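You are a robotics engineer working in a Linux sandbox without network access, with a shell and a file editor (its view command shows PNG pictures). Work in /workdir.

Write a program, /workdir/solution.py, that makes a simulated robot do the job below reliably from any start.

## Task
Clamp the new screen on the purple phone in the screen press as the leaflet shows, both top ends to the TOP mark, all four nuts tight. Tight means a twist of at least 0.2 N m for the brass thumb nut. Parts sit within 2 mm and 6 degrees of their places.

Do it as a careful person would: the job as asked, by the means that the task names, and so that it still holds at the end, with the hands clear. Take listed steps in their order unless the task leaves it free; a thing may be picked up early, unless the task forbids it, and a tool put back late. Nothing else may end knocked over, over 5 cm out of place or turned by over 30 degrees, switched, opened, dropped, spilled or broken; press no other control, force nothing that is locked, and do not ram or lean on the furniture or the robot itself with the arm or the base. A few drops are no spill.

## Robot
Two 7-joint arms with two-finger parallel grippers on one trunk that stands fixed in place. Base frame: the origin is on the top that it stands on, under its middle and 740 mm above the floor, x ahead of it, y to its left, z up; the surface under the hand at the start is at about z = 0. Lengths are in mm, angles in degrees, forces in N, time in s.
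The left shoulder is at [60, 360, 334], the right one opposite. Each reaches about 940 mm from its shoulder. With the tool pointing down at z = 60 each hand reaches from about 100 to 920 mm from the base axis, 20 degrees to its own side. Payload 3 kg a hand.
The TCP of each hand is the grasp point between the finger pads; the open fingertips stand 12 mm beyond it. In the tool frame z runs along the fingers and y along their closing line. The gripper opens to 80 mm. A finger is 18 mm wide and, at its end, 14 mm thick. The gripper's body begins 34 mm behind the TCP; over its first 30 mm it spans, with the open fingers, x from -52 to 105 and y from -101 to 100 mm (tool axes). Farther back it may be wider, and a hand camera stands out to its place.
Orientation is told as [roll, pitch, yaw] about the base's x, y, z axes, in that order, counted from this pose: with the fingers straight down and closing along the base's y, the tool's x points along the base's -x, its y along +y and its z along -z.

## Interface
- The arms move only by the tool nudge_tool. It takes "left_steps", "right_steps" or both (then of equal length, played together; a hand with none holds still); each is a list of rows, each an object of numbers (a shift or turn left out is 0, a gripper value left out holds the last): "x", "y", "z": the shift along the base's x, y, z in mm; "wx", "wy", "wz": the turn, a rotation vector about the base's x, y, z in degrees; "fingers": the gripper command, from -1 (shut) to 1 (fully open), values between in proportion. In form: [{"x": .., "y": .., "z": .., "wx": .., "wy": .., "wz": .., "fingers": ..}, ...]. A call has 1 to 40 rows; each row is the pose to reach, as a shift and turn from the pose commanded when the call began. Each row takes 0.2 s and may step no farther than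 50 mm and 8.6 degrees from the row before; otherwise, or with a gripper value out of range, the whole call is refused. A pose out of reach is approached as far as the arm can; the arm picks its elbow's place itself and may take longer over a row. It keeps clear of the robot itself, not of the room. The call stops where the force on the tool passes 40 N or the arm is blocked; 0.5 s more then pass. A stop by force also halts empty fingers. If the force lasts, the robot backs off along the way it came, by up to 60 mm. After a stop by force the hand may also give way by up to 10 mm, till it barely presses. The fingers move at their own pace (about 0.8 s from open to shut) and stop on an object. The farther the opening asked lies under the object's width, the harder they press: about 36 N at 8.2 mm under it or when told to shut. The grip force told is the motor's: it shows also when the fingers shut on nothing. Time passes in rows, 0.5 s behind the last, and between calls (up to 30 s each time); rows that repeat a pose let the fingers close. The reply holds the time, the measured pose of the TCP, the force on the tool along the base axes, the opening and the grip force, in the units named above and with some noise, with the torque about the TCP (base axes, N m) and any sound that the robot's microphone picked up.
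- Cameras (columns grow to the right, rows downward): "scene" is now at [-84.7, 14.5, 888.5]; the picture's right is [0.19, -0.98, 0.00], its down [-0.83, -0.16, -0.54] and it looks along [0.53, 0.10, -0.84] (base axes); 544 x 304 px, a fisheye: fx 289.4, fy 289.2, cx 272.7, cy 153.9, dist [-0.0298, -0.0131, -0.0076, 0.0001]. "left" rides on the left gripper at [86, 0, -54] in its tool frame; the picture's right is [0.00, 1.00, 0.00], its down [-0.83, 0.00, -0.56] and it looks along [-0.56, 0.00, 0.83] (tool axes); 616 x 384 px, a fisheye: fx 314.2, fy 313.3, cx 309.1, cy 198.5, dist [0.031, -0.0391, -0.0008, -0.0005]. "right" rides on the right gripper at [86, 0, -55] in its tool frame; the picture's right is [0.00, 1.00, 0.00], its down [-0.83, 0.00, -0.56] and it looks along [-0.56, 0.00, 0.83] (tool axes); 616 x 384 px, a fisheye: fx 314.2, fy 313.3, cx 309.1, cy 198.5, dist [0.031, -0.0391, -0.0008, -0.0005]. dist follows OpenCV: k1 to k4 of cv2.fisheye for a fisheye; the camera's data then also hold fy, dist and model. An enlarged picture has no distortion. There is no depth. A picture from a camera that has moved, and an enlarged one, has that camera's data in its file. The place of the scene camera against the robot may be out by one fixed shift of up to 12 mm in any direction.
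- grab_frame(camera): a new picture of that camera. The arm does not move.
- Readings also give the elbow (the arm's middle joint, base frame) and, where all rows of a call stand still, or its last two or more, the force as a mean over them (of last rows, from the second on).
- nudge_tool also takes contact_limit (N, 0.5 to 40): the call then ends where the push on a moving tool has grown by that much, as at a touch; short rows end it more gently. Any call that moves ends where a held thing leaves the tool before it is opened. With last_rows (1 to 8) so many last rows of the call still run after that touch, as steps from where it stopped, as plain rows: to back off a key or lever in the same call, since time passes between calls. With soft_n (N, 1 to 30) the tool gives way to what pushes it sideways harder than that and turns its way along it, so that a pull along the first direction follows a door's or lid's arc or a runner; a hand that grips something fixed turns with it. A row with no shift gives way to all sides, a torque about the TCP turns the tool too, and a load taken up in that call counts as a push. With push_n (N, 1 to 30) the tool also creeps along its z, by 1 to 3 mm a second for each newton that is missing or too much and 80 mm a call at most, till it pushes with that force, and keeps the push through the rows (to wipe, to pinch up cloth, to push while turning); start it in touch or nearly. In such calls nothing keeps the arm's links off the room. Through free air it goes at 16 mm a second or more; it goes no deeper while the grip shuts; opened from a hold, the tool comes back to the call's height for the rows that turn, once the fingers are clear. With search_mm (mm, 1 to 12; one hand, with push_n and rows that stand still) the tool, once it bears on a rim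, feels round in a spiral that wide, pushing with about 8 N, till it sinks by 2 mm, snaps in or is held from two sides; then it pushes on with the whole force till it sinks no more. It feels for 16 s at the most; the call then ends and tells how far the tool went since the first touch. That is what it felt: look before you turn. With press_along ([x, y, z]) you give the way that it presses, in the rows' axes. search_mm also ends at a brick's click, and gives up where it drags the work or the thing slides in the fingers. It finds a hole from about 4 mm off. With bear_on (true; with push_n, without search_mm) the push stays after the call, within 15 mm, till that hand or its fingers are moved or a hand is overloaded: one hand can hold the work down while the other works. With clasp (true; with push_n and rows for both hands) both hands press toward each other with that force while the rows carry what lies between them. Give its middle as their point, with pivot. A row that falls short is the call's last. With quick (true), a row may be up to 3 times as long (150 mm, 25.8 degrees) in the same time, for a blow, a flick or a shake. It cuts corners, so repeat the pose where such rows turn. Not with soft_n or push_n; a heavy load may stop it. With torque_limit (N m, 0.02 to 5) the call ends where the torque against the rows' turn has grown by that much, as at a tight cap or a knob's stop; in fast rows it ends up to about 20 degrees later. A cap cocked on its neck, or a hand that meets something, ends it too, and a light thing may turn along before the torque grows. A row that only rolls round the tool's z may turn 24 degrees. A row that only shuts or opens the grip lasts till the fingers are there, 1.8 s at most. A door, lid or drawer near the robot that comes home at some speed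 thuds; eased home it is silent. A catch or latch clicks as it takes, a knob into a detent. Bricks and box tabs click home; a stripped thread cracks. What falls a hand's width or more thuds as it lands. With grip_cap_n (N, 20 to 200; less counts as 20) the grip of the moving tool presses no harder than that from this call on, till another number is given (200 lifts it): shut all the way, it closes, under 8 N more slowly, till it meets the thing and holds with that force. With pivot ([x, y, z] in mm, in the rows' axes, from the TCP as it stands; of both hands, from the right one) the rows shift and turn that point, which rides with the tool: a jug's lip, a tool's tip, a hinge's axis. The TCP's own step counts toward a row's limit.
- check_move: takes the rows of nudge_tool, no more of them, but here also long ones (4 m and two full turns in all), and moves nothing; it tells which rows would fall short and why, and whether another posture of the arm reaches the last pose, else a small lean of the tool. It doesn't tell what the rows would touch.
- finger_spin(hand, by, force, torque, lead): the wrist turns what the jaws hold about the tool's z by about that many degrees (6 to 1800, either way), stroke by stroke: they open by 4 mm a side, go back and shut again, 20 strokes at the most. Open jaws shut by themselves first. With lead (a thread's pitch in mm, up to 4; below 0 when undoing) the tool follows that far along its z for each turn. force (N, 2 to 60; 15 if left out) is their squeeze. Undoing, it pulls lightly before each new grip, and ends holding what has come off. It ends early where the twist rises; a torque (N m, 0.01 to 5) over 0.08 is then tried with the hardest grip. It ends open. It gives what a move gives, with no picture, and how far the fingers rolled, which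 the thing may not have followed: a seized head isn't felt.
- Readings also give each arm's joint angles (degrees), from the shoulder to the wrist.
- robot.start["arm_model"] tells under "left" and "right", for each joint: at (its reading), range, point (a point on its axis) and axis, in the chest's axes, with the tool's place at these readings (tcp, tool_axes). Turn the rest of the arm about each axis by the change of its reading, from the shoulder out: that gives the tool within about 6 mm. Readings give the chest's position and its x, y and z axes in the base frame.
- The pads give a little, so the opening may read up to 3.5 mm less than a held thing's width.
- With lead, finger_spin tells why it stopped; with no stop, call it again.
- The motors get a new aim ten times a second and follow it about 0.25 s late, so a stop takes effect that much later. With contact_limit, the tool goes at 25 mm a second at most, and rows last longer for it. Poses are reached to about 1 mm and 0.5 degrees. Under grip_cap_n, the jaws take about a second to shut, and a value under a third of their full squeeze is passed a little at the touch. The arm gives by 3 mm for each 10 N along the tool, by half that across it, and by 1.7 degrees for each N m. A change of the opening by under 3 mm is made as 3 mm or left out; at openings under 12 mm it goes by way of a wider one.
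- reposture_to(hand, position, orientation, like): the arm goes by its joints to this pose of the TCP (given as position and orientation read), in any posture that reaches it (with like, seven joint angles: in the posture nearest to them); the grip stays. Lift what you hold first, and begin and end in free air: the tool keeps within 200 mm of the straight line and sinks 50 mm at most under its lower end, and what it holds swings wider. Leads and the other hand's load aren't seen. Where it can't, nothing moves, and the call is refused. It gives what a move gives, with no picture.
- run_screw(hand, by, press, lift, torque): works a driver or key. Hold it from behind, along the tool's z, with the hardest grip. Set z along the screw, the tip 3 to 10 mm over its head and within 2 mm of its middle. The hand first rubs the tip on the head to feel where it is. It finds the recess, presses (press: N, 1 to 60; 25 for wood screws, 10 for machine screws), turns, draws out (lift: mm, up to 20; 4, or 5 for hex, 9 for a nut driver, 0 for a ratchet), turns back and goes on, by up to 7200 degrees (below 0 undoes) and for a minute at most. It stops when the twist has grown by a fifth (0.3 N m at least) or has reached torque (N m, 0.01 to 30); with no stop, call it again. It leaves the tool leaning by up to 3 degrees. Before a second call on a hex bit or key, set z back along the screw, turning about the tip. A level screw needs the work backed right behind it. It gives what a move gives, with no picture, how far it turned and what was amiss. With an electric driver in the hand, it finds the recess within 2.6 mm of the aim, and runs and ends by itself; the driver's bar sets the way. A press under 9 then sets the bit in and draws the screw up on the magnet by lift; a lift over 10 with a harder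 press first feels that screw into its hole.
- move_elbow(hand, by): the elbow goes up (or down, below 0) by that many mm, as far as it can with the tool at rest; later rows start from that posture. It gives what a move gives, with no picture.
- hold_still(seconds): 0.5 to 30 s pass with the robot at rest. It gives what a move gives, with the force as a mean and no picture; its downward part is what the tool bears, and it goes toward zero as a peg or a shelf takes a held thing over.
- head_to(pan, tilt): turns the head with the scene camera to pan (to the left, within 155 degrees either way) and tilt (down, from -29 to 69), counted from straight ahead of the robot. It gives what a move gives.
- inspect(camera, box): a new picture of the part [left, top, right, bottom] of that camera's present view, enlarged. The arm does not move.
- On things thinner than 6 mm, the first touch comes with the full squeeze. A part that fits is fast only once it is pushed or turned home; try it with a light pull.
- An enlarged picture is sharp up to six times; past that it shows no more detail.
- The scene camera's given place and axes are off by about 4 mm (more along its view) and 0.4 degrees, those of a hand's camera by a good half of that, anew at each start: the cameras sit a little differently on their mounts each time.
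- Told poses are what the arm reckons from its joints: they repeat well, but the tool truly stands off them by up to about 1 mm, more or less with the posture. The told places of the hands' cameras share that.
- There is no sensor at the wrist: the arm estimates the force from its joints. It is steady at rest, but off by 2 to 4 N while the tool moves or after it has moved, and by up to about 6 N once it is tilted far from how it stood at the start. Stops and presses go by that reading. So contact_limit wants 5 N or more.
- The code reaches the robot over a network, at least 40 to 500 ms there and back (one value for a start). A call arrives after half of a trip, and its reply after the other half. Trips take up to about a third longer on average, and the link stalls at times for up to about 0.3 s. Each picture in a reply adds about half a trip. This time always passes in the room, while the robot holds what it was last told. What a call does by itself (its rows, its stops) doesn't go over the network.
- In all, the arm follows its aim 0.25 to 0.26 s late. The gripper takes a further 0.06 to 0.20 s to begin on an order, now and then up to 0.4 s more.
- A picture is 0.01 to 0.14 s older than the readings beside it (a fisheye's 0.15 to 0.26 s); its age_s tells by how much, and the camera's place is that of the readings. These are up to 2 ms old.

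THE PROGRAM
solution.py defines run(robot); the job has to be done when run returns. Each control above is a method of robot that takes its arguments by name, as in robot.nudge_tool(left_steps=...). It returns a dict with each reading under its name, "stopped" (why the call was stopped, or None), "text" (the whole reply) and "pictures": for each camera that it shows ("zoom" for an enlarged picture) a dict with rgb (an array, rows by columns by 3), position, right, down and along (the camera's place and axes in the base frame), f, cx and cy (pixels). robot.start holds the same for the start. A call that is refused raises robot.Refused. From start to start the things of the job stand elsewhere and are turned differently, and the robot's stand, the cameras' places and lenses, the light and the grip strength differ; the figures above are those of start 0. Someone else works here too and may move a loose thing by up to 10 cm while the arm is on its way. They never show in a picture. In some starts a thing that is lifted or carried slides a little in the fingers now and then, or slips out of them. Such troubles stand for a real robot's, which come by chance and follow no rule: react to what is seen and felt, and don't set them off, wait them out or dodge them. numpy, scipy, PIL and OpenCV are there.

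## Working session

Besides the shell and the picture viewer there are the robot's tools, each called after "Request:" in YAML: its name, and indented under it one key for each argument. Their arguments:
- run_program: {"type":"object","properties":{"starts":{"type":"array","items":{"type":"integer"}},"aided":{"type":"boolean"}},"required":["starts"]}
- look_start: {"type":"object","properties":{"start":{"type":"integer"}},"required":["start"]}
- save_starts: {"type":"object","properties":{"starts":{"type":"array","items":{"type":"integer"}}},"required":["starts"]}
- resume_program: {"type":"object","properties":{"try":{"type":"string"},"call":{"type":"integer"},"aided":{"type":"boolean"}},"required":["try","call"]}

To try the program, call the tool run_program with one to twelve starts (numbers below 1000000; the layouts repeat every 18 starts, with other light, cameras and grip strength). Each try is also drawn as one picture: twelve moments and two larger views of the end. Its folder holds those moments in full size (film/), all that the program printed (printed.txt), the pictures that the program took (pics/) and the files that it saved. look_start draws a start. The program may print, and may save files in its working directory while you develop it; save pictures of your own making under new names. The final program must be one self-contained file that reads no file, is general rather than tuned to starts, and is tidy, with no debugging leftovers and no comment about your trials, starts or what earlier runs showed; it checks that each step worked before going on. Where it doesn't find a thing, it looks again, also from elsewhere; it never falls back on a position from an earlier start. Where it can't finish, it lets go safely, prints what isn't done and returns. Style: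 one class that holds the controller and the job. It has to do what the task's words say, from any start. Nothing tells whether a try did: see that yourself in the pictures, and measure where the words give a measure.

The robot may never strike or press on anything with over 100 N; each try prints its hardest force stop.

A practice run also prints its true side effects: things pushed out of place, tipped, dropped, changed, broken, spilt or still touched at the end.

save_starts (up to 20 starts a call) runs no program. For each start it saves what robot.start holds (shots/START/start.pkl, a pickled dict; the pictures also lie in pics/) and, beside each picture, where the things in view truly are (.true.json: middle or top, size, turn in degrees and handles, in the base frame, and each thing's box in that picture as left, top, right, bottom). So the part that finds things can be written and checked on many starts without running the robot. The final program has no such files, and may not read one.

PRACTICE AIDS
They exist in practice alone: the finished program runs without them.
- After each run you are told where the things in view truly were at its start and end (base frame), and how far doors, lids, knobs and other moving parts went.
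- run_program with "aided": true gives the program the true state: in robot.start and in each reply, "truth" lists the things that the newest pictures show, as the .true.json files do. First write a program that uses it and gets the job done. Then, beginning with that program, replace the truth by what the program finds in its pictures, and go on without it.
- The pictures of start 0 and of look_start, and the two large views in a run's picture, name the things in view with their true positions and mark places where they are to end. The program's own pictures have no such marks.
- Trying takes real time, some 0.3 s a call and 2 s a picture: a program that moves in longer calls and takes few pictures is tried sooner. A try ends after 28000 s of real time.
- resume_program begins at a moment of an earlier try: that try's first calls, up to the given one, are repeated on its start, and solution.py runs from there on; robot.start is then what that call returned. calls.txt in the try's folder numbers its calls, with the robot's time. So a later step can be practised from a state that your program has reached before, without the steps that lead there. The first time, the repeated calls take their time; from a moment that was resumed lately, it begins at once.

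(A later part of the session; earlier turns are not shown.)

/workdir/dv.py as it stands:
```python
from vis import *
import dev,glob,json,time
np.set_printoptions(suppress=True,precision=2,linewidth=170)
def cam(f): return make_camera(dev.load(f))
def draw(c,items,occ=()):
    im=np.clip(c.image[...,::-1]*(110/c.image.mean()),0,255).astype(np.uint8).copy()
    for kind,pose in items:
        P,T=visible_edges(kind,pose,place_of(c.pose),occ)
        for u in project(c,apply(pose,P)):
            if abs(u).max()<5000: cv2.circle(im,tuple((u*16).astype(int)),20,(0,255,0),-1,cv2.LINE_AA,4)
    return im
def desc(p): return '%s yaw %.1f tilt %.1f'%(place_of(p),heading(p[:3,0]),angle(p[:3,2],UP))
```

```bash
cd /workdir && sed -n 480,960p job.py
```

```text
        for pan in (0, -25, 25):
            for camera in self.overview(pan):
                self.take_stock(camera, *TABLE)
            if self.loose(kind):
                return
        for place in [place_of(self.press), *SPOTS]:
            self.use_calibrated(self.easier_hand(place))
            with contextlib.suppress(RuntimeError):
                self.look_around(place)
            if self.loose(kind):
                return
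        raise RuntimeError('no %s is to be found' % kind)

    # ------------------------------------------------------------------------------------- planning

    def room_for(self, kind, grasp, pose, solids):
        """The least gap that the open hand has at a part, coming in or lifting it."""
        tool = pose @ grasp
        poses = [tool, raised(tool, 15), raised(tool, 40)] + [backed(tool, by) for by in (15, 40) if tool[2, 2] > -0.99]
        return clearance(poses, hand_balls(grip_width(kind, grasp) + 2 * JAW_GAP), solids)

    def is_barred(self, hand, pose):
        marks = (0, 0, -250), (0, 100, -50)
        return any(np.abs(apply(pose, marks) - apply(other, marks)).max() < 12 for other in self.barred[hand])

    def plans(self, part, options, hands=HANDS):
        """The options (cost, grasp, where the part may be put) that a hand has room and reach for, the cheapest first."""
        solids, queue, order = self.obstacles(part), [], itertools.count()

        def offer(cost, check, *choice):
            if cost < np.inf:
                heapq.heappush(queue, (cost, next(order), check, choice))

        def effort(hand, pose, lift):
            strain = max(self.strain(hand, raised(pose, z)) for z in (0, lift))
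            return strain ** 2 if strain < 1 else np.inf

        def check_pick(cost, hand, grasp, targets):
            if self.held or not self.is_barred(hand, part.pose @ grasp):
                gap = 15 if self.held else self.room_for(part.kind, grasp, part.pose, solids)
                offer(cost + crowding(gap), choose_targets, hand, grasp, targets)

        def choose_targets(cost, hand, grasp, targets):
            for target in targets:
                twist = angle(target[:3, :3] @ grasp[:3, 0], part.pose[:3, :3] @ grasp[:3, 0])
                offer(cost + effort(hand, target @ grasp, 70) + twist / 2000, check_put, hand, grasp, target)

        def check_put(cost, hand, grasp, target):
            gap = self.room_for(part.kind, grasp, raised(target, max(overhang(part.kind, grasp, target) + 0.5, 1.5)), solids)
            offer(cost + crowding(gap), None, hand, grasp, target)

        for hand, (cost, grasp, targets) in itertools.product(hands, options):
            change = 0.4 * (hand != self.hand) + 0.4 * (hand not in self.press_seen_by)
            offer(cost + change + (0 if self.held else effort(hand, part.pose @ grasp, 45)), check_pick, hand, grasp, targets)
        while queue:
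            cost, _, check, choice = heapq.heappop(queue)
            if check:
                check(cost, *choice)
                continue
            hand, grasp, target = choice
            if not self.is_barred(hand, target @ grasp) and (self.held or not self.is_barred(hand, part.pose @ grasp)):
                yield SimpleNamespace(cost=cost, part=part, hand=hand, grasp=grasp, target=target, direct=False)

    def grasps(self, kind, pitches, offsets, on_edge=False):
        """(cost, grasp) for the ways to take a part from its upper side."""
        height = SIZE[kind][1 if on_edge else 2]
        tips = (height - 7,) if on_edge else TIP_HEIGHT[kind]
        for (rank, tip), yaw, pitch, along in itertools.product(
                enumerate(tips), range(0, 360, 15 if kind in ROUND else 180), pitches, offsets):
            corner = 0 if kind == 'washer' else 9 * np.sin(np.radians(abs(pitch)))  # a washer touches the pads' middle only
            z = tip - height / 2 + TIP * np.cos(np.radians(pitch)) + corner
            yield 0.8 * rank + abs(pitch) / 15 + abs(along) / 30, tool_pose((along, 0, z), yaw, pitch)

    def side_grasps(self, part):
        """(cost, grasp) for the ways to take a round part that does not stand upright, with the jaws level."""
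        pose, floor = part.pose, height_span(part.kind, part.pose)[0]
        for spin, pitch in itertools.product(range(0, 360, 30 if pose[2, 2] < -0.98 else 180), range(-50, 51, 4)):
            tool = tool_pose(place_of(pose), heading(pose[:3, 1]) - 90 + spin, pitch)
            depth = (floor + 1.2 + 9 * abs(tool[2, 0]) - pose[2, 3]) / -tool[2, 2] + TIP
            if depth < TIP - 2:
                yield abs(pitch) / 60, inverse(pose) @ backed(tool, max(depth, 3))

    def direct_plans(self, part, seat):
        """Plans by which the part goes straight to its seat."""
        kind, grasps = part.kind, []
        step = 30 if kind in ROUND else 360 if kind in MARKINGS else 180
        targets = [self.press @ seat @ turn(z=yaw) for yaw in range(0, 360, step)]
        if part.pose[2, 2] > 0.7:
            grasps = self.grasps(kind, *DIRECT_GRASPS[kind])
        elif kind == 'nut':
            grasps = [(cost + 5 + 3 * grasp[2, 2], grasp) for cost, grasp in self.side_grasps(part) if grasp[2, 2] < -0.25]
        for plan in self.plans(part, [(cost, grasp, targets) for cost, grasp in grasps]):
            plan.direct = True
            yield plan

    def free_places(self, part, lean):
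        """Poses in which a part may be set down in the open, leaning so (a turn in its own frame)."""
        solids = self.things(part) + self.stands + peg_solids(self.mat) + ROBOT_FEET
        spots = apply(self.mat, list(itertools.product(range(-300, 301, 15), range(-180, 166, 15), [6 - BED_TOP])))
        room = np.min([distance(solid, spots) for solid in solids], 0)
        merit = np.minimum(room, 55) - 0.08 * np.linalg.norm(spots - (380, 0, 0), axis=1)
        edge, poses, used = distance(mat_solid(self.mat @ shift(z=5)), spots * (1, 1, 0) + UP * 6.5), [], []
        merit[(room < SIZE[part.kind][1] / 2 + 10) | (edge > 0) & (edge < SIZE[part.kind][1] / 2 + 10)] = -np.inf
        for spot in spots[np.argsort(-merit)[:np.isfinite(merit).sum()]]:
            if len(used) < 6 and all(np.linalg.norm(spot - other) > 70 for other in used):
                floor = self.floor_at(spot)
                for yaw in range(0, 360, 30):
                    pose = shift(*spot[:2], floor - height_span(part.kind, lean)[0]) @ turn(z=yaw) @ lean
                    balls = part_balls(part.kind, pose)
                    inside = distance(mat_solid(self.mat), balls[:, :3] * (1, 1, 0) + UP * 1.5) < 0
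                    if (inside == (floor > 0)).all() and clearance([np.eye(4)], balls, solids) > 8:
                        poses.append(pose)
                        used += [spot] * (not used or used[-1] is not spot)
        return poses

    def round_options(self, part):
        """Ways to set down a round part that does not stand upright: nearer to upright, or else as it lies."""
        kind, pose = part.kind, part.pose
        tilt, floor = angle(pose[:3, 2], UP), height_span(kind, pose)[0]
        rest, leans = (90, (0, 5, 10, 15)) if tilt > 130 else (0, (0, 7, 14, 20))
        places = {lean: self.free_places(part, turn(y=lean)) for lean in (tilt, *np.add(rest, leans))}
        for (cost, grasp), (lean, spots) in itertools.product(self.side_grasps(part), places.items()):
            targets = [spot @ turn(z=(heading(grasp[:3, 1]) + 1) % 180 - 91) for spot in spots]
            if targets and self.room_for(kind, grasp, targets[0], [box((-900, 900), (-900, 900), (-200, -1.5))]) > 0:
                yield cost + (5 if lean == tilt else (lean - rest) / 10), grasp, targets
        if kind == 'sleeve':  # by its ends
            for way, pitch, aside in itertools.product((90, 270), (0, 15, -15, 30), (0, 4, -4)):
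                tool = tool_pose((*pose[:2, 3], floor + 1.5 + TIP + 9 * abs(np.sin(np.radians(pitch)))), heading(pose[:3, 2]) + way, pitch)
                yield 5 + abs(pitch) / 30 + abs(aside) / 8, inverse(pose) @ tool @ shift(x=aside), places[tilt]

    def staging_plans(self, part):
        """Plans by which a part that lies badly is set down in the open, so that it comes to rest as it should."""
        kind, pose, options = part.kind, part.pose, []
        offsets = (0,) if kind in ROUND else (0, 22, -22, 44, -44) + (58, -58) * (kind == 'bar')
        if kind in ROUND and pose[2, 2] < 0.9:
            options = list(self.round_options(part))
        elif kind in ('bar', 'pad') and pose[2, 2] < 0.7:
            side = turn(x=90 * np.sign(pose[2, 1]))
            for roll in (34, 31):
                targets = [target for way in (1, -1) for target in self.free_places(part, side @ turn(x=way * roll))]
                options += [(cost + 34 - roll, inverse(side) @ grasp, targets)
                            for cost, grasp in self.grasps(kind, (0, 15, -15, 30), offsets, True)]
        if pose[2, 2] > 0.7:
            targets = self.free_places(part, np.eye(4))
            options += [(cost, grasp, targets) for cost, grasp in self.grasps(kind, (0, 15, -15, 30, -30, 42, -42), offsets)]
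        return self.plans(part, [(cost + 5, grasp, targets) for cost, grasp, targets in options])

    def plans_for(self, part, seat):
        yield from self.direct_plans(part, seat)
        yield from self.staging_plans(part)

    def feasible(self, plan):
        """Asks the robot whether the arm at work reaches the poses of a plan, and bars one that it does not."""
        for pose in [plan.part.pose @ plan.grasp] * (not self.held) + [plan.target @ plan.grasp]:
            above = raised(pose, 70)
            ways = itertools.islice(self.routes(above), 2)
            if not any(self.in_reach(way + self.between(above, pose, 25)) for way in ways):
                self.barred[plan.hand].append(pose)
                return False
        return True

    # ------------------------------------------------------------------------------------- handling

    def sight_again(self, part):
        """Checks from just above a part that it still lies there, and measures it from both pictures."""
        kind, free = part.kind, 0.02 if part.kind in ROUND else 1.5
        camera = self.zoom(self.hand, place_of(part.pose), 0.6 * SIZE[kind][0] + 20)
        hiding = finger_solids(self.tool(), self.opening()) + self.things(part)
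        pose, _ = fit([part.camera, camera], kind, part.pose, 3.5, (3, 3, 3, free, free, free), hiding)
        if fit([camera], kind, pose, 1.5, (1, 1, .3, .1, .1, .3), hiding)[1] < 0.45:
            raise RuntimeError('the %s has moved' % kind)
        part.pose = on_floor(part.camera, kind, pose, self.floors(kind, True, place_of(pose)), 2.5)
        return part.pose

    def pick(self, plan):
        part, pose = plan.part, plan.part.pose @ plan.grasp
        top = max(height_span(part.kind, part.pose)[1] + 6, TRAVEL_FLOOR) + TIP + 3 - pose[2, 3]
        self.travel(backed(pose, top / -pose[2, 2] + 8), grip_width(part.kind, plan.grasp) + 2 * JAW_GAP, [backed(pose, top)])
        pose = self.sight_again(part) @ plan.grasp
        if self.feel_down(pose, 2) > 2:
            raise RuntimeError('a finger met something beside the ' + part.kind)
        self.set_fingers(0, grip_cap_n=22 if part.kind in ('screen', 'pad') else 200)
        self.held, self.grasp = part, inverse(part.pose) @ self.tool()
        self.check_grip()
        in_press = distance(press_solids(self.press)[0], place_of(part.pose) * (1, 1, 0)) < 1
        self.glide(raised(pose, max(top + 10, in_press * (BED_TOP + STUD_TOP + 8 - height_span(part.kind, part.pose)[0]))), 10)

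    def grips(self):
        return -5 < self.opening() - grip_width(self.held.kind, self.grasp) < 2

    def check_grip(self):
        if not self.grips():
            raise RuntimeError('the %s is not in the fingers' % self.held.kind)

    def sight_in_hand(self, camera):
        """Measures how the held part sits in the fingers."""
        kind, frame = self.held.kind, self.tool() @ DOWN
        camera, fingers = posed(camera, inverse(frame) @ camera.pose), finger_solids(DOWN, self.opening())
        expected, spread = DOWN @ inverse(self.grasp), (4, 2, 3, 1, 6, 1)
        poses = [moved(expected, UP * z, (0, pitch, 0)) for z in (0, -3, 3) for pitch in (0, -4, 4, -9, 9, -16, 16)]
        pose, score = fit([camera], kind, expected, 2, (4, 2, 3, .2, .4 if kind in ROUND else 3, 1), fingers)
        slid, better = locate(camera, kind, poses, 12, spread, fingers)
        if max(score, better) < SEEN:
            raise RuntimeError('the %s is not to be seen in the fingers' % kind)
        if better > score + 0.08:
            pose = slid
        if kind in ROUND:  # its distance is the least sure: within that doubt it is taken not to have slid sideways
            sight = unit(place_of(pose) - place_of(camera.pose))
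            pose = moved(pose, sight * np.clip((expected[0, 3] - pose[0, 3]) / sight[0], -2.5, 2.5))
        self.grasp = inverse(pose) @ DOWN

    def sight_press(self, camera, reach=30):
        """The press, as this picture shows it; where it has moved, the records follow."""
        known, hiding = self.press_seen_by[self.hand], finger_solids(self.tool(), self.opening())
        if self.held:
            hiding.append(part_solid(self.held.kind, self.tool() @ inverse(self.grasp)))
        press, score = fit([camera], 'press', known, 2.5, (1.5, 1.5, 1, .2, .2, .4), hiding + self.seated_solids())
        if score < 0.6:
            poses = [moved(known, rotation=UP * yaw) for yaw in np.arange(-10, 11) * reach / 30]
            found, _ = locate(camera, 'press', poses, reach, (5, 5, 1, .2, .2, 2), hiding)
            loads = [(found @ inverse(known) @ pose, *shape) for pose, *shape in self.seated_solids()]
            press, score = max((press, score), fit([camera], 'press', found, 2, (2, 2, 1, .2, .2, 1), hiding + loads),
                               key=lambda result: result[1])
        if score < 0.45:
            self.press_lost = True
            raise RuntimeError('the press is not where it was')
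        self.press_lost = False
        change = moved(levelled(press), UP * (known - press)[2, 3]) @ inverse(known)
        if np.abs(change @ known @ shift(52, 38) - known @ shift(52, 38))[:2, 3].max() > 1.5 or np.abs(press - known)[:2, 3].max() > 1.5:
            self.press = change @ self.press
            self.press_seen_by = {hand: change @ pose for hand, pose in self.press_seen_by.items()}
            for part in self.parts:
                part.pose = change @ part.pose if part.seated else part.pose
        return press

    def seat_part(self, seat):
        """Lowers the held part to its seat."""
        kind = self.held.kind
        underside = seat[2, 3] - SIZE[kind][2] / 2
        entry = max((STUD_TOP if kind in BORE else GUIDE_TOP) - underside, 0)
        goal = self.press_seen_by[self.hand] @ seat @ self.grasp
        above = raised(goal, STUD_TOP + 12 - underside)
        self.travel(above, then=self.between(above, raised(goal, entry + 12), 10))
        for _ in range(4):
            self.check_grip()
            camera = self.zoom(self.hand, apply(self.tool(), (0, 0, 25)), 110)
            self.sight_in_hand(camera if kind not in ROUND else self.zoom(self.hand, apply(self.tool(), (0, 0, 10)), 30))
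            target = self.sight_press(camera) @ seat
            self.play([raised(target @ self.grasp, entry + z) for z in (12, 8, 4)])
            if self.lower(target):
                return
            self.glide(raised(self.aim[self.hand], (target @ self.grasp - self.tool())[2, 3] + entry + 12), 10)
        raise RuntimeError('the %s does not go down to its seat' % kind)

    def lower(self, target):
        """Feels the held part down to its seat; returns whether it is home."""
        kind, goal = self.held.kind, target @ self.grasp
        home = goal[2, 3] + max(overhang(kind, self.grasp, target), 0)  # the fingertips may land first
        for attempt in range(4):
            self.feel_down(moved(goal, UP * (home - goal[2, 3] - 1.5)), 1.5, 12 if attempt else 8)
            self.check_grip()
            gap = self.tool()[2, 3] - home
            rise = self.rise_of_top_end() if kind in MARKINGS else 0
            if abs(rise) > 2:  # that end is caught on the guides
                goal = moved(goal, -np.sign(rise) * 1.1 * target[:3, 0] * (attempt % 2 == 0))
                self.play([moved(goal, UP * (self.tool()[2, 3] - goal[2, 3] + 2))])
                continue
            if gap < (1.6 if kind in BORE else 2.5):
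                return True
            self.follow([self.aim[self.hand]], push_n=8, search_mm=3 if kind in BORE else 2, press_along=[0, 0, -1])
            self.aim[self.hand] = self.tool()
            goal = moved(goal, (*(self.tool() - goal)[:2, 3], 0))
            if kind in BORE and self.tool()[2, 3] < home + 2.3:
                return True
            if self.tool()[2, 3] > home + gap - 1.5:
                break
        return False

    def rise_of_top_end(self):
        """How much higher the held part's top end is than its other end."""
        self.sight_in_hand(self.zoom(self.hand, apply(self.tool(), (0, 0, 12)), 110))
        return (self.tool() @ inverse(self.grasp))[2, 0] * SIZE[self.held.kind][0]

    def set_down(self, target):
        goal = target @ self.grasp
        top = TRAVEL_FLOOR + 10
        self.travel(raised(goal, top), then=self.between(raised(goal, top), raised(goal, 14), 10))
        self.feel_down(raised(goal, -1), 1.5, 6)
        self.let_go()

    def let_go(self):
        self.set_fingers(grip_width(self.held.kind, self.grasp) + 2 * JAW_GAP)
        self.held.pose, self.held = self.tool() @ inverse(self.grasp), None
        self.back_out()

    def back_out(self):
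        clear = backed(self.aim[self.hand], 25)
        self.play(self.between(self.aim[self.hand], clear, 7) + self.between(clear, raised(clear, max(95 - clear[2, 3], 1)), 15))

    def unwind(self):
        """Rolls the open hand back from near the end of the wrist's range."""
        excess = HANDS[self.hand] * (self.reading[self.hand + '_joint angles'][6] + 45)
        if abs(excess) > 90:
            self.play([self.aim[self.hand] @ turn(z=roll) for roll in np.linspace(0, 0.6 * excess, 14)[1:]])

    def spin(self, seat, height):
        """Turns the nut between the fingers, which stands that high over its seat; returns whether it has become tight."""
        for _ in range(6):
            if not self.held:
                place = apply(self.press_seen_by[self.hand] @ seat, (0, 0, height + NUT_GRIP))
                self.feel_down(tool_pose(place, yaw_and_lean(self.tool())[0]), 2)
            self.held = None
            reply = self.call('finger_spin', hand=self.hand, by=720, force=15, torque=TORQUE, lead=PITCH)
            self.aim[self.hand] = self.tool()
            self.unwind()
            height = max(height - reply.get('fingers rolled', 0) / 360 * PITCH, 0)
            if reply['stopped']:
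                break
        self.back_out()
        return 'torque asked' in (reply['stopped'] or '')

    def sight_seat(self, kind, seat, others):
        """How a part lies against its seat (None where there is none), past the other seated parts."""
        target = self.press_seen_by[self.hand] @ seat
        camera = self.look_at(place_of(target), 85 if kind in ROUND else 115, 50 if kind in ROUND else 110, self.tool())
        if kind not in ROUND:
            target = self.sight_press(camera) @ seat
        hiding = press_solids(self.press)[1:] + [part_solid(part.kind, part.pose) for part in others]
        pose, score = max((fit([camera], kind, raised(target, z), 2.5, (2, 2, 2, 3, 3, 3), hiding)
                           for z in ((0, 3, 6) if kind == 'nut' else (0,))), key=lambda result: result[1])
        if score * min(1, 0.3 + colour_share(camera, kind, pose, hiding)) > SURE:
            return inverse(target) @ pose

    def confirm(self, kind, seat):
        """Looks whether a part sits in a seat, and enters it in the list if so."""
        error = self.sight_seat(kind, seat, [part for part in self.parts if part.seated])
        if error is None or angle(error[:3, 2], UP) > 5:
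            return False
        aside, over = np.linalg.norm(error[:2, 3]), error[2, 3]
        if aside > (1.4 if kind == 'pad' else 2.5) or abs(heading(error[:3, 0])) > 3.5 or over > (THREAD_RUN + 2 if kind == 'nut' else 3):
            return False
        pose = self.press @ seat
        self.parts = [part for part in self.parts if part.kind != kind or np.linalg.norm((part.pose - pose)[:2, 3]) > 13]
        self.parts.append(SimpleNamespace(kind=kind, pose=pose, score=1, seated=True, camera=None))
        return True

    def fetch(self, kind, seat):
        """Picks up a part of a kind; returns the plan for it."""
        if not self.loose(kind):
            self.search(kind)
        parts = self.loose(kind)
        plans = [plan for part in parts for plan in itertools.islice(self.direct_plans(part, seat), 1)]
        plans = plans or [plan for part in parts for plan in itertools.islice(self.staging_plans(part), 1)]
        plan = min(plans, key=lambda plan: plan.cost - 3 * plan.part.score, default=None)
        part = plan.part if plan else max(parts, key=lambda part: part.score)
        hand = plan.hand if plan else self.easier_hand(place_of(part.pose))
        for _ in range(3):
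            self.use_calibrated(hand)
            part = self.examine(part, plan and plan.part.pose @ plan.grasp)
            plan = next((plan for plan in itertools.islice(self.plans_for(part, seat), 30)
                         if plan.hand != hand or self.feasible(plan)), None)
            if not plan:
                break
            if plan.hand == hand:
                self.pick(plan)
                return plan
            hand = plan.hand
        raise RuntimeError('there is no way to take the ' + kind)

    def install(self, kind, seat):
        """Takes a part one stage on; returns whether it is in its seat now."""
        if self.upset and self.hand and self.confirm(kind, seat):
            return True
        self.upset = False
        plan = self.fetch(kind, seat)
        if not plan.direct:
            self.set_down(plan.target)
            return False
        seat = inverse(self.press) @ plan.target
        self.seat_part(raised(seat, THREAD_RUN * (kind == 'nut')))
        if kind == 'nut' and plan.grasp[2, 2] < -0.98:
            plan.part.pose, self.upset = plan.target, True
            self.spin(seat, THREAD_RUN)
        else:
            self.let_go()
        if not self.confirm(kind, seat):
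            print('the %s does not sit in its place yet' % kind)
            return False
        self.upset = False
        return True

    def tighten(self, seat):
        """Tries a nut once more; returns whether it is down and tight."""
        place = place_of(self.press @ seat)
        others = [part for part in self.parts if part.seated and np.linalg.norm(place_of(part.pose) - place) > 1]
        self.use_calibrated(self.easier_hand(place))
        before = self.sight_seat('nut', seat, others)
        if before is None:
            raise RuntimeError('a nut is not to be seen on its stud')
        height = before[2, 3] * (before[2, 3] > 1.5)
        over = tool_pose(apply(self.press_seen_by[self.hand] @ seat, (0, 0, 30 + NUT_GRIP)))
        over = moved(over, rotation=UP * self.arm_bearing(self.hand, over)[1])
        self.travel(over, 40, [raised(over, -10)])
        return self.spin(seat, height) and height == 0

    def look_for_dropped(self, part):
        """Finds a part that has left the fingers at about its listed pose."""
        kind, place = part.kind, place_of(part.pose)
        self.forget(part)
        place[2] = self.floors(kind, True, place)[-1] + 5
        camera = self.look_at(place, 150, 150, self.tool())
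        self.take_stock(camera, place, 190)
        yaws, occluders = heading(part.pose[:3, 0]) + np.arange(-30, 31, 5), self.occluders(True)
        for offset in sorted(itertools.product((-50, 0, 50), (-50, 0, 50), [0]), key=np.linalg.norm):
            if len(self.loose(kind)) == self.wanted(kind):
                break
            pose, score = find_part(camera, kind, place + offset, 27, yaws, self.floors(kind, True, place + offset), occluders)
            if score > 0.75:
                self.note(kind, pose, score, camera)

    def recover(self):
        """Empties the hand after a mishap and brings it up."""
        if self.hand is None:
            return
        self.aim[self.hand], dropped = self.tool(), None
        if self.held and not self.grips():
            dropped, self.held = self.held, None
            dropped.pose = self.tool() @ inverse(self.grasp)
            self.set_fingers(self.opening() + 2 * JAW_GAP)
        start = self.tool()
        for clear in (raised(start, max(125 - start[2, 3], 5)), backed(start, 50), moved(start, (30, 0, 50))):
            if self.in_reach(self.between(start, clear, 8)):
                self.glide(clear, 8)
                break
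        if dropped:
            self.upset = distance(press_solids(self.press)[0], place_of(dropped.pose) * (1, 1, 0)) < 20
            self.look_for_dropped(dropped)
        elif self.held:
            plans = self.plans(self.held, [(0, self.grasp, self.free_places(self.held, np.eye(4)))], [self.hand])
            plan = next(filter(self.feasible, itertools.islice(plans, 10)), None)
            self.set_down(plan.target if plan and self.held.kind not in MARKINGS else self.held.pose)
        if self.press_lost:
            self.sight_press(self.look_at(place_of(self.press), 200, 200), 110)

    def persist(self, action, *arguments):
        """Repeats an action till it reports success; returns whether it did."""
        troubled = False
        for _ in range(TRIES):
            try:
                if troubled:
                    self.recover()
                troubled = False
                if action(*arguments):
                    return True
            except (RuntimeError, self.robot.Refused) as trouble:
                print(trouble)
                troubled = True
        return False

    def agenda(self):
        return ([('find the press and the parts', self.get_bearings)]
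                + [('fit the ' + kind, self.install, kind, seat) for kind, seat in STEPS]
                + [('tighten the nut', self.tighten, seat) for kind, seat in STEPS if kind == 'nut'])

    def run(self):
        agenda = self.agenda()
        while agenda and self.persist(*agenda[0][1:]):
            agenda.pop(0)
        for action in [self.recover] * bool(agenda) + [self.park]:
            self.persist(lambda: action() or True)
        undone = ['%s (%d)' % (task, len(list(items))) for task, items in itertools.groupby(item[0] for item in agenda)]
        print('Not done: ' + ', '.join(undone) if undone else 'The screen is clamped and all four nuts are tight.')


def run(robot):
    ScreenClamping(robot).run()
```

```bash
cd /workdir && cat devtail.py build.py mk.py rep.py summ.py stats.py t25.py pv.py st.py t21.py; ls runs; nproc
```

```text
import sys, time as _t, pickle as _pk, traceback as _tb
np.set_printoptions(suppress=True,precision=2,linewidth=200)
_print=print
def print(*a,**k):
    if 'file' not in k:
        _print('PRINT',*a,file=_LOG,flush=True)
        if not str(a[0]).startswith(('Not','The','calls')): return
    _print(*[str(x)[:70] for x in a] if 'file' not in k else a,**k)
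_LOG=open('log.txt','w')
def log(*a): print(*a,file=_LOG,flush=True)
def desc(p): return '%s yaw %.1f tilt %.1f'%(place_of(p),heading(p[:3,0]),angle(p[:3,2],UP))
def tdesc(p): y,l=yaw_and_lean(p); return '%s yaw %.1f lean %s'%(place_of(p),y,l[:2])
def err(a,b): return 'd%s r%s'%(place_of(a)-place_of(b),rotation_between(b,a))
_N={'calls':0,'pics':0}
C=ScreenClamping
def wrapm(name,before=None,after=None):
    f=getattr(C,name)
    def g(self,*a,**k):
        if before: before(self,*a,**k)
        t=_t.process_time()
        r=f(self,*a,**k)
        if after: after(self,r,_t.process_time()-t,*a,**k)
        return r
    setattr(C,name,g)
_P={}
def _watch(s):
    for t in s.reading.get('truth',[]):
        if 'press base' in t['name'] or 'phone body' in t['name'] and t['centre'][2]==21:
            c=np.array(t['centre'][:2])
            if np.abs(c-_P.setdefault('c',c)).max()>1.5: log('PRINT-ish PRESS MOVED',_P['c'],c); _P['c']=c
def _call(self,r,dt,control,**k):
    _N['calls']+=1; h=self.hand
    if control in('inspect','grab_frame'):
        _N['pics']+=1; _watch(self); log('   #%d %s %s'%(_N['calls'],control,k)); return
    if h and h+'_position' in r:
        o={a:b for a,b in k.items() if 'steps' not in a}
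        log('   #%d t%.0f %s %s %s p%s o%s F%s w%.1f g%.0f el%s q7=%.0f q4=%.0f%s'%(_N['calls'],r['time'],control,h[0],o or '',r[h+'_position'],r[h+'_orientation'],r[h+'_ft_force'],r[h+'_grip_width'],r[h+'_grasp_force'],[round(v) for v in r[h+'_elbow']],r[h+'_joint angles'][6],r[h+'_joint angles'][3],' STOP '+r['stopped'].replace('the force on the tool','F')[:90] if r['stopped'] else ''))
        extra=[l for l in r['text'].split('\n') if not l.startswith(('time','left_','right_','chest','head pan'))]
        extra=[l for l in extra if "joints allow" not in l and not l.startswith(('stops so far','stopped in row'))]
        if extra: log('      TEXT',extra)
wrapm('call',after=_call)
def _reach(self,r,dt,poses):
    _N['calls']+=1
    if not r: log('   #%d out of reach'%_N['calls'],tdesc(poses[-1]),self.robot_text)
_cm=None
def _truth(self,kind,place):
    T=[t for t in self.reading.get('truth',[]) if {'phone':'body'}.get(kind,kind) in t['name'].split()[-1]]
    if not T: return ''
    t=min(T,key=lambda t:np.linalg.norm(np.array(t['centre'])-place)); return ' TRUE %s yaw %s tilt %s'%(t['centre'],t['yaw'],t['tilt'])
wrapm('in_reach',after=_reach)
wrapm('calibrate',after=lambda s,r,dt,h:log('CAL',h,err(s.mount_error[h],np.eye(4)),desc(s.press_seen_by[h]),'%.1fs'%dt))
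wrapm('take_stock',after=lambda s,r,dt,*a:log('STOCK %.1fs'%dt,*['\n     %s %s %.2f'%(p.kind,desc(p.pose),p.score)+_truth(s,p.kind,place_of(p.pose)) for p in r]))
wrapm('feasible',after=lambda s,ok,dt,r:log('PLAN',ok,r.part.kind,'direct' if r.direct else 'staging',r.hand,'cost %.2f pick %s put %s'%(r.cost,tdesc(r.part.pose@r.grasp),tdesc(r.target@r.grasp))))
_G={}
wrapm('sight_in_hand',before=lambda s,c:_G.update(g=s.grasp),after=lambda s,r,dt,c:log('INHAND',s.held.kind,err(DOWN@inverse(s.grasp),DOWN@inverse(_G['g'])),'now',desc(DOWN@inverse(s.grasp))))
wrapm('sight_press',after=lambda s,r,dt,c:log('PRESS',err(r,s.press_seen_by[s.hand])))
wrapm('feel_down',after=lambda s,r,dt,g,*a,**k:log('FELT',err(s.tool(),g)))
_fit=fit
def fit(cams,kind,pose,reach,spread,occ=()):
    r=_fit(cams,kind,pose,reach,spread,occ)
    import sys
    who=sys._getframe(1).f_code.co_name
    if who not in('locate','sight_seat'): log('  fit',who,kind,'%.2f'%r[1],err(r[0],pose))
    return r
def _save(self,tag):
    st={k:v for k,v in vars(self).items() if k not in('robot','reading')}
    st['lens']={n:SimpleNamespace(**{**vars(c),'image':np.zeros(c.image.shape[:2]+(0,))}) for n,c in self.lens.items()}
    for p in st['parts']: p.camera=None
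    _pk.dump(st,open('state_%d.pkl'%_N['calls'],'wb')); log('=====',tag,'call',_N['calls'])
wrapm('persist',before=lambda s,a,*r:_save(s,'%s %s'%(a.__name__,[x if isinstance(x,str) else x[:2,3] for x in r])))
wrapm('recover',before=lambda s:_save(s,'recover'))
wrapm('sight_seat',after=lambda s,r,dt,k,*a:log('SEAT',k,None if r is None else err(r,np.eye(4))))
wrapm('note',after=lambda s,r,dt,k,p,sc,c:sys._getframe(2).f_code.co_name=='look_for_dropped' and log('DROPPED',k,desc(p),sc,_truth(s,k,place_of(p))))
class _Robot:
    def __init__(s,r): s._r=r; s.start=r.start; s.Refused=r.Refused
    def __getattr__(s,n):
        f=getattr(s._r,n)
        if n!='check_move': return f
        def g(**k):
            r=f(**k); C.robot_text=r['text'][:250]; return r
        return g
RESUME=None
SKIP=0
_agenda=C.agenda
C.agenda=lambda s:_agenda(s)[SKIP:]
def job(j): j.run()
def run(robot):
    robot=_Robot(robot); t0=_t.time()
    try:
        if RESUME:
            j=C.__new__(C); vars(j).update(_pk.loads(RESUME)); j.robot,j.reading=robot,dict(robot.start)
        else: j=C(robot)
        job(j)
    except Exception:
        log(_tb.format_exc()); _print(_tb.format_exc()[-150:])
    print('calls',_N,'cpu %.0f real %.0f'%(_t.process_time(),_t.time()-t0))
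import sys
def body(f): return ''.join(l for l in open(f) if not l.startswith(('from geo import','from vis import')))
s=open('geo.py').read().rstrip()+'\n\n\n'+body('vis.py').rstrip()+'\n\n\n'+body('job.py')
for f in sys.argv[1:]: s+='\n\n'+open(f).read()
open('solution.py','w').write(s)
compile(s,'solution.py','exec'); print(len(s.splitlines()),'lines')
import sys,subprocess
# mk.py state.pkl : dev build that resumes from a saved state
open('_res.py','w').write('RESUME=%r\n'%open(sys.argv[1],'rb').read())
subprocess.run(['python','build.py','devtail.py','exp.py','_res.py'])
class F:
    def __init__(s,n): s.n=n; s.s=open(n).read()
    def __call__(s,a,b,n=1):
        assert s.s.count(a)==n,(s.s.count(a),a); s.s=s.s.replace(a,b); s.w()
    def between(s,a,b,new):
        assert s.s.count(a)==1,(s.s.count(a),a)
        i=s.s.index(a); j=s.s.index(b,i+1) if b else len(s.s); s.s=s.s[:i]+new+s.s[j:]; s.w()
    def w(s): open(s.n,'w').write(s.s)
import sys,glob,re
for d in sorted(glob.glob('runs/%s_start*'%sys.argv[1]),key=lambda d:int(d.split('start')[1])):
    try: L=open(d+'/log.txt').read().split('\n')
    except Exception: print(d,'no log'); continue
    step='';out=[]
    for i,l in enumerate(L):
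        if l.startswith('=====') and 'recover' not in l and 'lambda' not in l: step=re.sub(r"array|[\[\]\(\)' ]|install|\.",'',l[6:].replace(' call ','@'))
        if l.startswith('PRINT') and 'calls' not in l or 'Error' in l: out.append('  L%d %s: %s'%(i+1,step,l[6:100].replace('; the commanded pose','|').split('|')[0]))
    print(d.split('/')[1]); 
    prev=None
    for o in out:
        k=o.split(': ',1)[1]
        if k!=prev: print(o)
        prev=k
import sys,glob,re,numpy as np
np.set_printoptions(suppress=True,precision=1,linewidth=200,floatmode='fixed')
tag=sys.argv[2]
R={}
for d in sorted(glob.glob('runs/%s_start*'%sys.argv[1]),key=lambda d:int(d.split('start')[1])):
    for i,l in enumerate(open(d+'/log.txt')):
        m=re.match(tag+r' (\w+) d\[(.*?)\] r\[(.*?)\]',l)
        if m: R.setdefault(m[1],[]).append((d.split('start')[1]+':%d'%(i+1),np.array((m[2]+' '+m[3]).split(),float)))
for k,v in R.items():
    a=np.array([x[1] for x in v]); med=np.median(a,0); mad=1.48*np.median(abs(a-med),0)
    print(k,len(a),'med',med,'mad',mad)
    for n,x in v:
        if (abs(x-med)>np.maximum(3.5*mad,[.8,.8,.8,1.5,1.5,1.5]))[:5 if k in('nut','sleeve','washer') else 6].any(): print('     ',n,x)
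import glob,re,numpy as np,sys
R=[]
for d in sorted(glob.glob('runs/%s_start*'%sys.argv[1])):
    prev=None;L=open(d+'/log.txt').read().split('\n')
    for i,l in enumerate(L):
        m=re.search(r'#(\d+) t(\d+) (\w+) ([lr]) .*?p(\[.*?\]) o(\[.*?\]).*q4=(\d+)',l)
        if not m: continue
        p=np.array(eval(m[5]))
        if m[3]=='finger_spin':
            t=L[i+1]; R.append((m[4],int(m[7]),np.linalg.norm((p-prev)[:2]),p[2]-prev[2],float(re.search(r'rolled: ([\d.]+)',t)[1]),'torque asked' in t,'stopped' in t and 'torque asked' not in t,d[-7:],m[1],int(m[2])-pt))
        prev=p; pt=int(m[2])
for h in 'lr':
  for lo,hi in((0,120),(120,140),(140,150),(150,160),(160,165),(165,180)):
    x=[r for r in R if r[0]==h and lo<=r[1]<hi]
    if x: print(h,lo,hi,len(x),'drift med %.1f max %.1f'%(np.median([r[2] for r in x]),max(r[2] for r in x)),'odd',[(r[7],r[8]) for r in x if r[6]],'tight rolled',[int(r[4]) for r in x if r[5]])
print('time per call',np.median([r[9] for r in R if r[4]==720]),np.median([r[9] for r in R if r[5]]))
from t23 import *
import sys
# pv.py run call call ... : tile the pictures of those calls
run='runs/'+sys.argv[1]; ims=[]
for n in sys.argv[2:]:
    c=cam(pic_of(run,int(n))); im=np.clip(c.image[...,::-1]*(110/c.image.mean()),0,255).astype(np.uint8); im=cv2.resize(im,(500,500)); cv2.putText(im,n,(5,20),0,.7,(0,0,255),2); ims.append(im)
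while len(ims)>3 and len(ims)%3: ims.append(ims[0]*0)
cv2.imwrite('v/a.png',np.vstack([np.hstack(ims[i:i+3]) for i in range(0,len(ims),3)]))
from job import *
import pickle,time
np.set_printoptions(suppress=True,precision=2,linewidth=170)
def desc(p): return '%s yaw %.1f tilt %.1f'%(place_of(p),heading(p[:3,0]),angle(p[:3,2],UP))
def tdesc(p): y,l=yaw_and_lean(p); return '%s yaw %.1f lean %s'%(place_of(p),y,l[:2])
def state(f):
    j=ScreenClamping.__new__(ScreenClamping); vars(j).update(pickle.load(open(f,'rb')))
    for k,v in dict(mat=j.press,barred={'left':[],'right':[]},press_lost=False).items():
        if not hasattr(j,k): setattr(j,k,v)
    return j
def show(j,part,seat,n=2):
    t=time.process_time()
    for p in itertools.islice(j.plans_for(part,seat),n):
        print('    ',p.hand,'direct' if p.direct else 'stage','%.2f'%p.cost,'pick',tdesc(part.pose@p.grasp),'put',tdesc(p.target@p.grasp),'' if p.direct else 'tilt %.0f'%angle(p.target[:3,2],UP),'%.1fs'%(time.process_time()-t))
    print('     done %.1fs'%(time.process_time()-t))
from st import *
for f,kind in (('018_start13/state_159','sleeve'),('018_start16/state_472','nut'),('018_start1/state_21','washer'),('018_start15/state_21','phone'),('018_start11/state_21','bar')):
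    j=state('runs/%s.pkl'%f); j.held=None
    print(f)
    seat=[s for k,s in STEPS if k==kind][-1]
    for p in j.loose(kind):
        print('  ',p.kind,desc(p.pose),p.score); show(j,p,seat)
002_start1
003_start11
004_start11
005_start11
006_start11
007_start12
008_start0
008_start1
008_start10
008_start11
008_start13
008_start14
008_start15
008_start16
008_start2
008_start5
009_start10
009_start9
010_start10
010_start9
011_start10
012_start10
012_start16
012_start7
012_start9
013_start10
013_start16
013_start9
014_start10
014_start16
014_start9
015_start1
015_start10
015_start16
015_start9
016_start10
017_start10
018_start1
018_start11
018_start13
018_start15
018_start16
018_start2
018_start3
018_start9
019_start1
020_start0
020_start1
020_start11
020_start13
020_start14
020_start15
020_start16
020_start2
020_start3
020_start5
020_start7
020_start9
021_start13
2
```

```bash
cd /workdir && python summ.py 020; ls runs/020_start16 | head -50; cat t23.py
```

```text
020_start0
  L534 washer,-38,52@327: the washer is not to be seen in the fingers
  L823 tighten-38,52@546: The screen is clamped and all four nuts are tight.
020_start1
  L140 pad,0,0@72: a move was stopped in row 5 (right hand): the held thing left the tool
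  L189 sleeve,38,52@110: the sleeve has moved
  L296 sleeve,-38,52@188: the sleeve is not where it was
  L475 washer,-38,-52@314: a move was stopped in row 10 (left hand): the held thing left the tool
  L850 tighten-38,52@568: The screen is clamped and all four nuts are tight.
020_start2
  L171 sleeve,38,52@93: the sleeve has moved
  L184 sleeve,38,52@93: the sleeve is not where it was
  L831 tighten-38,52@554: The screen is clamped and all four nuts are tight.
020_start3
  L805 tighten-38,52@525: The screen is clamped and all four nuts are tight.
020_start5
  L381 sleeve,-38,52@164: a finger met something beside the sleeve
  L483 sleeve,-38,52@164: Not done: fit the sleeve (1), fit the bar (2), fit the washer (4), fit the nut (4), tighten th
020_start7
  L266 sleeve,-38,52@162: the sleeve has moved
  L277 sleeve,-38,52@162: the sleeve is not where it was
  L688 nut,38,-52@429: ish PRESS MOVED [313. -65.] [309. -67.]
  L694 nut,38,-52@429: the nut does not sit in its place yet
  L720 nut,38,-52@429: the nut is not where it was
  L742 nut,38,-52@429: a finger met something beside the nut
  L807 nut,38,-52@429: a move was stopped in row 5 (right hand): the force on the tool passed its limit at 40 N (the 
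  L867 nut,38,-52@429: a move was stopped in row 4 (right hand): the force on the tool passed its limit at 40 N (the 
  L940 nut,38,-52@429: a move was stopped in row 5 (right hand): the force on the tool passed its limit at 40 N (the 
  L970 nut,38,-52@429: a move was stopped in row 5 (right hand): the force on the tool passed its limit at 53 N (the 
  L1002 nut,38,-52@429: a move was stopped in row 5 (right hand): the force on the tool passed its limit at 41 N (the 
  L1020 nut,38,-52@429: Not done: fit the nut (2), tighten the nut (4)
020_start9
  L644 nut,38,-52@421: a move was stopped in row 5 (right hand): the held thing left the tool
  L678 nut,38,-52@421: a move was stopped in row 4 (right hand): the held thing left the tool
  L682 nut,38,-52@421: ish PRESS MOVED [313. -65.] [310. -66.]
  L708 nut,38,-52@421: the nut is not where it was
  L724 nut,38,-52@421: a move was stopped in row 6 (left hand): the held thing left the tool
  L729 nut,38,-52@421: ish PRESS MOVED [310. -66.] [305. -68.]
  L781 nut,38,-52@421: the press is not where it was
  L818 nut,38,-52@421: ror: <lambda>() takes 4 positional arguments but 5 were given
020_start11
  L84 phone,0,0@26: a move was stopped in row 5 (right hand): the held thing left the tool
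  L791 tighten-38,52@518: The screen is clamped and all four nuts are tight.
020_start13
  L256 sleeve,-38,52@157: a finger met something beside the sleeve
  L752 nut,-38,52@515: a move was stopped in row 3 (left hand): the arm was blocked (forearm on something outside); t
  L758 nut,-38,52@515: a move was stopped in row 2 (left hand): the arm was blocked
  L764 nut,-38,52@515: a move was stopped in row 3 (left hand): the arm was blocked
  L768 nut,-38,52@515: a move was stopped in row 2 (left hand): the arm was blocked (forearm on something outside); t
  L778 nut,-38,52@515: a move was stopped in row 4 (left hand): the arm was blocked (forearm on something outside); t
  L784 nut,-38,52@515: a move was stopped in row 2 (left hand): the arm was blocked (forearm on something outside); t
  L812 nut,-38,52@515: a move was stopped in row 2 (left hand): the arm was blocked
  L816 nut,-38,52@515: a move was stopped in row 2 (left hand): the arm was blocked (forearm on something outside); t
  L824 nut,-38,52@515: a move was stopped in row 3 (left hand): the arm was blocked
  L828 nut,-38,52@515: a move was stopped in row 2 (left hand): the arm was blocked (forearm on something outside); t
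  L838 nut,-38,52@515: a move was stopped in row 4 (left hand): the arm was blocked (forearm on something outside); t
  L844 nut,-38,52@515: a move was stopped in row 2 (left hand): the arm was blocked (forearm on something outside); t
  L850 nut,-38,52@515: a move was stopped in row 2 (left hand): the arm was blocked
  L854 nut,-38,52@515: a move was stopped in row 2 (left hand): the arm was blocked (forearm on something outside); t
  L866 nut,-38,52@515: a move was stopped in row 3 (left hand): the arm was blocked (forearm on something outside); t
  L870 nut,-38,52@515: a move was stopped in row 2 (left hand): the arm was blocked (forearm on something outside); t
  L880 nut,-38,52@515: a move was stopped in row 4 (left hand): the arm was blocked (forearm on something outside); t
  L886 nut,-38,52@515: a move was stopped in row 2 (left hand): the arm was blocked (forearm on something outside); t
  L892 nut,-38,52@515: a move was stopped in row 2 (left hand): the arm was blocked
  L893 nut,-38,52@515: Not done: fit the nut (1), tighten the nut (4)
020_start14
  L496 sleeve,-38,52@171: Not done: fit the sleeve (1), fit the bar (2), fit the washer (4), fit the nut (4), tighten th
020_start15
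  L774 tighten-38,52@511: The screen is clamped and all four nuts are tight.
020_start16
  L141 pad,0,0@70: a move was stopped in row 6 (right hand): the held thing left the tool
  L159 pad,0,0@70: the pad has moved
  L171 pad,0,0@70: the pad is not where it was
  L179 pad,0,0@70: there is no way to take the pad
  L252 pad,0,0@70: Not done: fit the pad (1), fit the sleeve (4), fit the bar (2), fit the washer (4), fit the nu
calls.txt
film
film.png
log.txt
pics
printed.txt
solution.py
state_0.pkl
state_103.pkl
state_108.pkl
state_113.pkl
state_118.pkl
state_123.pkl
state_128.pkl
state_133.pkl
state_138.pkl
state_143.pkl
state_148.pkl
state_150.pkl
state_26.pkl
state_48.pkl
state_70.pkl
state_81.pkl
state_95.pkl
from st import *
from dv import *
import re,vis
def pic_of(run,call):
    # picture file for a call number
    calls=[l.split() for l in open(run+'/calls.txt') if l[0].isdigit()]
    k=sum(c[3]=='inspect' for c in calls if int(c[0])<=call)
    return sorted(glob.glob(run+'/pics/*zoom.png'),key=lambda f:int(f.split('/')[-1].split('_')[0]))[k-1]
if __name__=='__main__':
    run='runs/020_start3'
    j=state(run+'/state_93.pkl')
    c=cam(pic_of(run,86)); c=posed(c,c.pose@j.mount_error['right'])
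    L=[l for l in open(run+'/log.txt') if '#85 ' in l][0]
    p,o=[eval(x) for x in re.search(r'p(\[.*?\]) o(\[.*?\])',L).groups()]
    tool=tool_pose(p,o[2],o[1],o[0]); fr=tool@DOWN
    pose=fr@shift(-0.4,-0.2,-9.4)
    im=draw(c,[('pad',pose)],finger_solids(tool,48)); cv2.imwrite('v/a.png',cv2.resize(im,None,fx=2,fy=2,interpolation=cv2.INTER_CUBIC))
```

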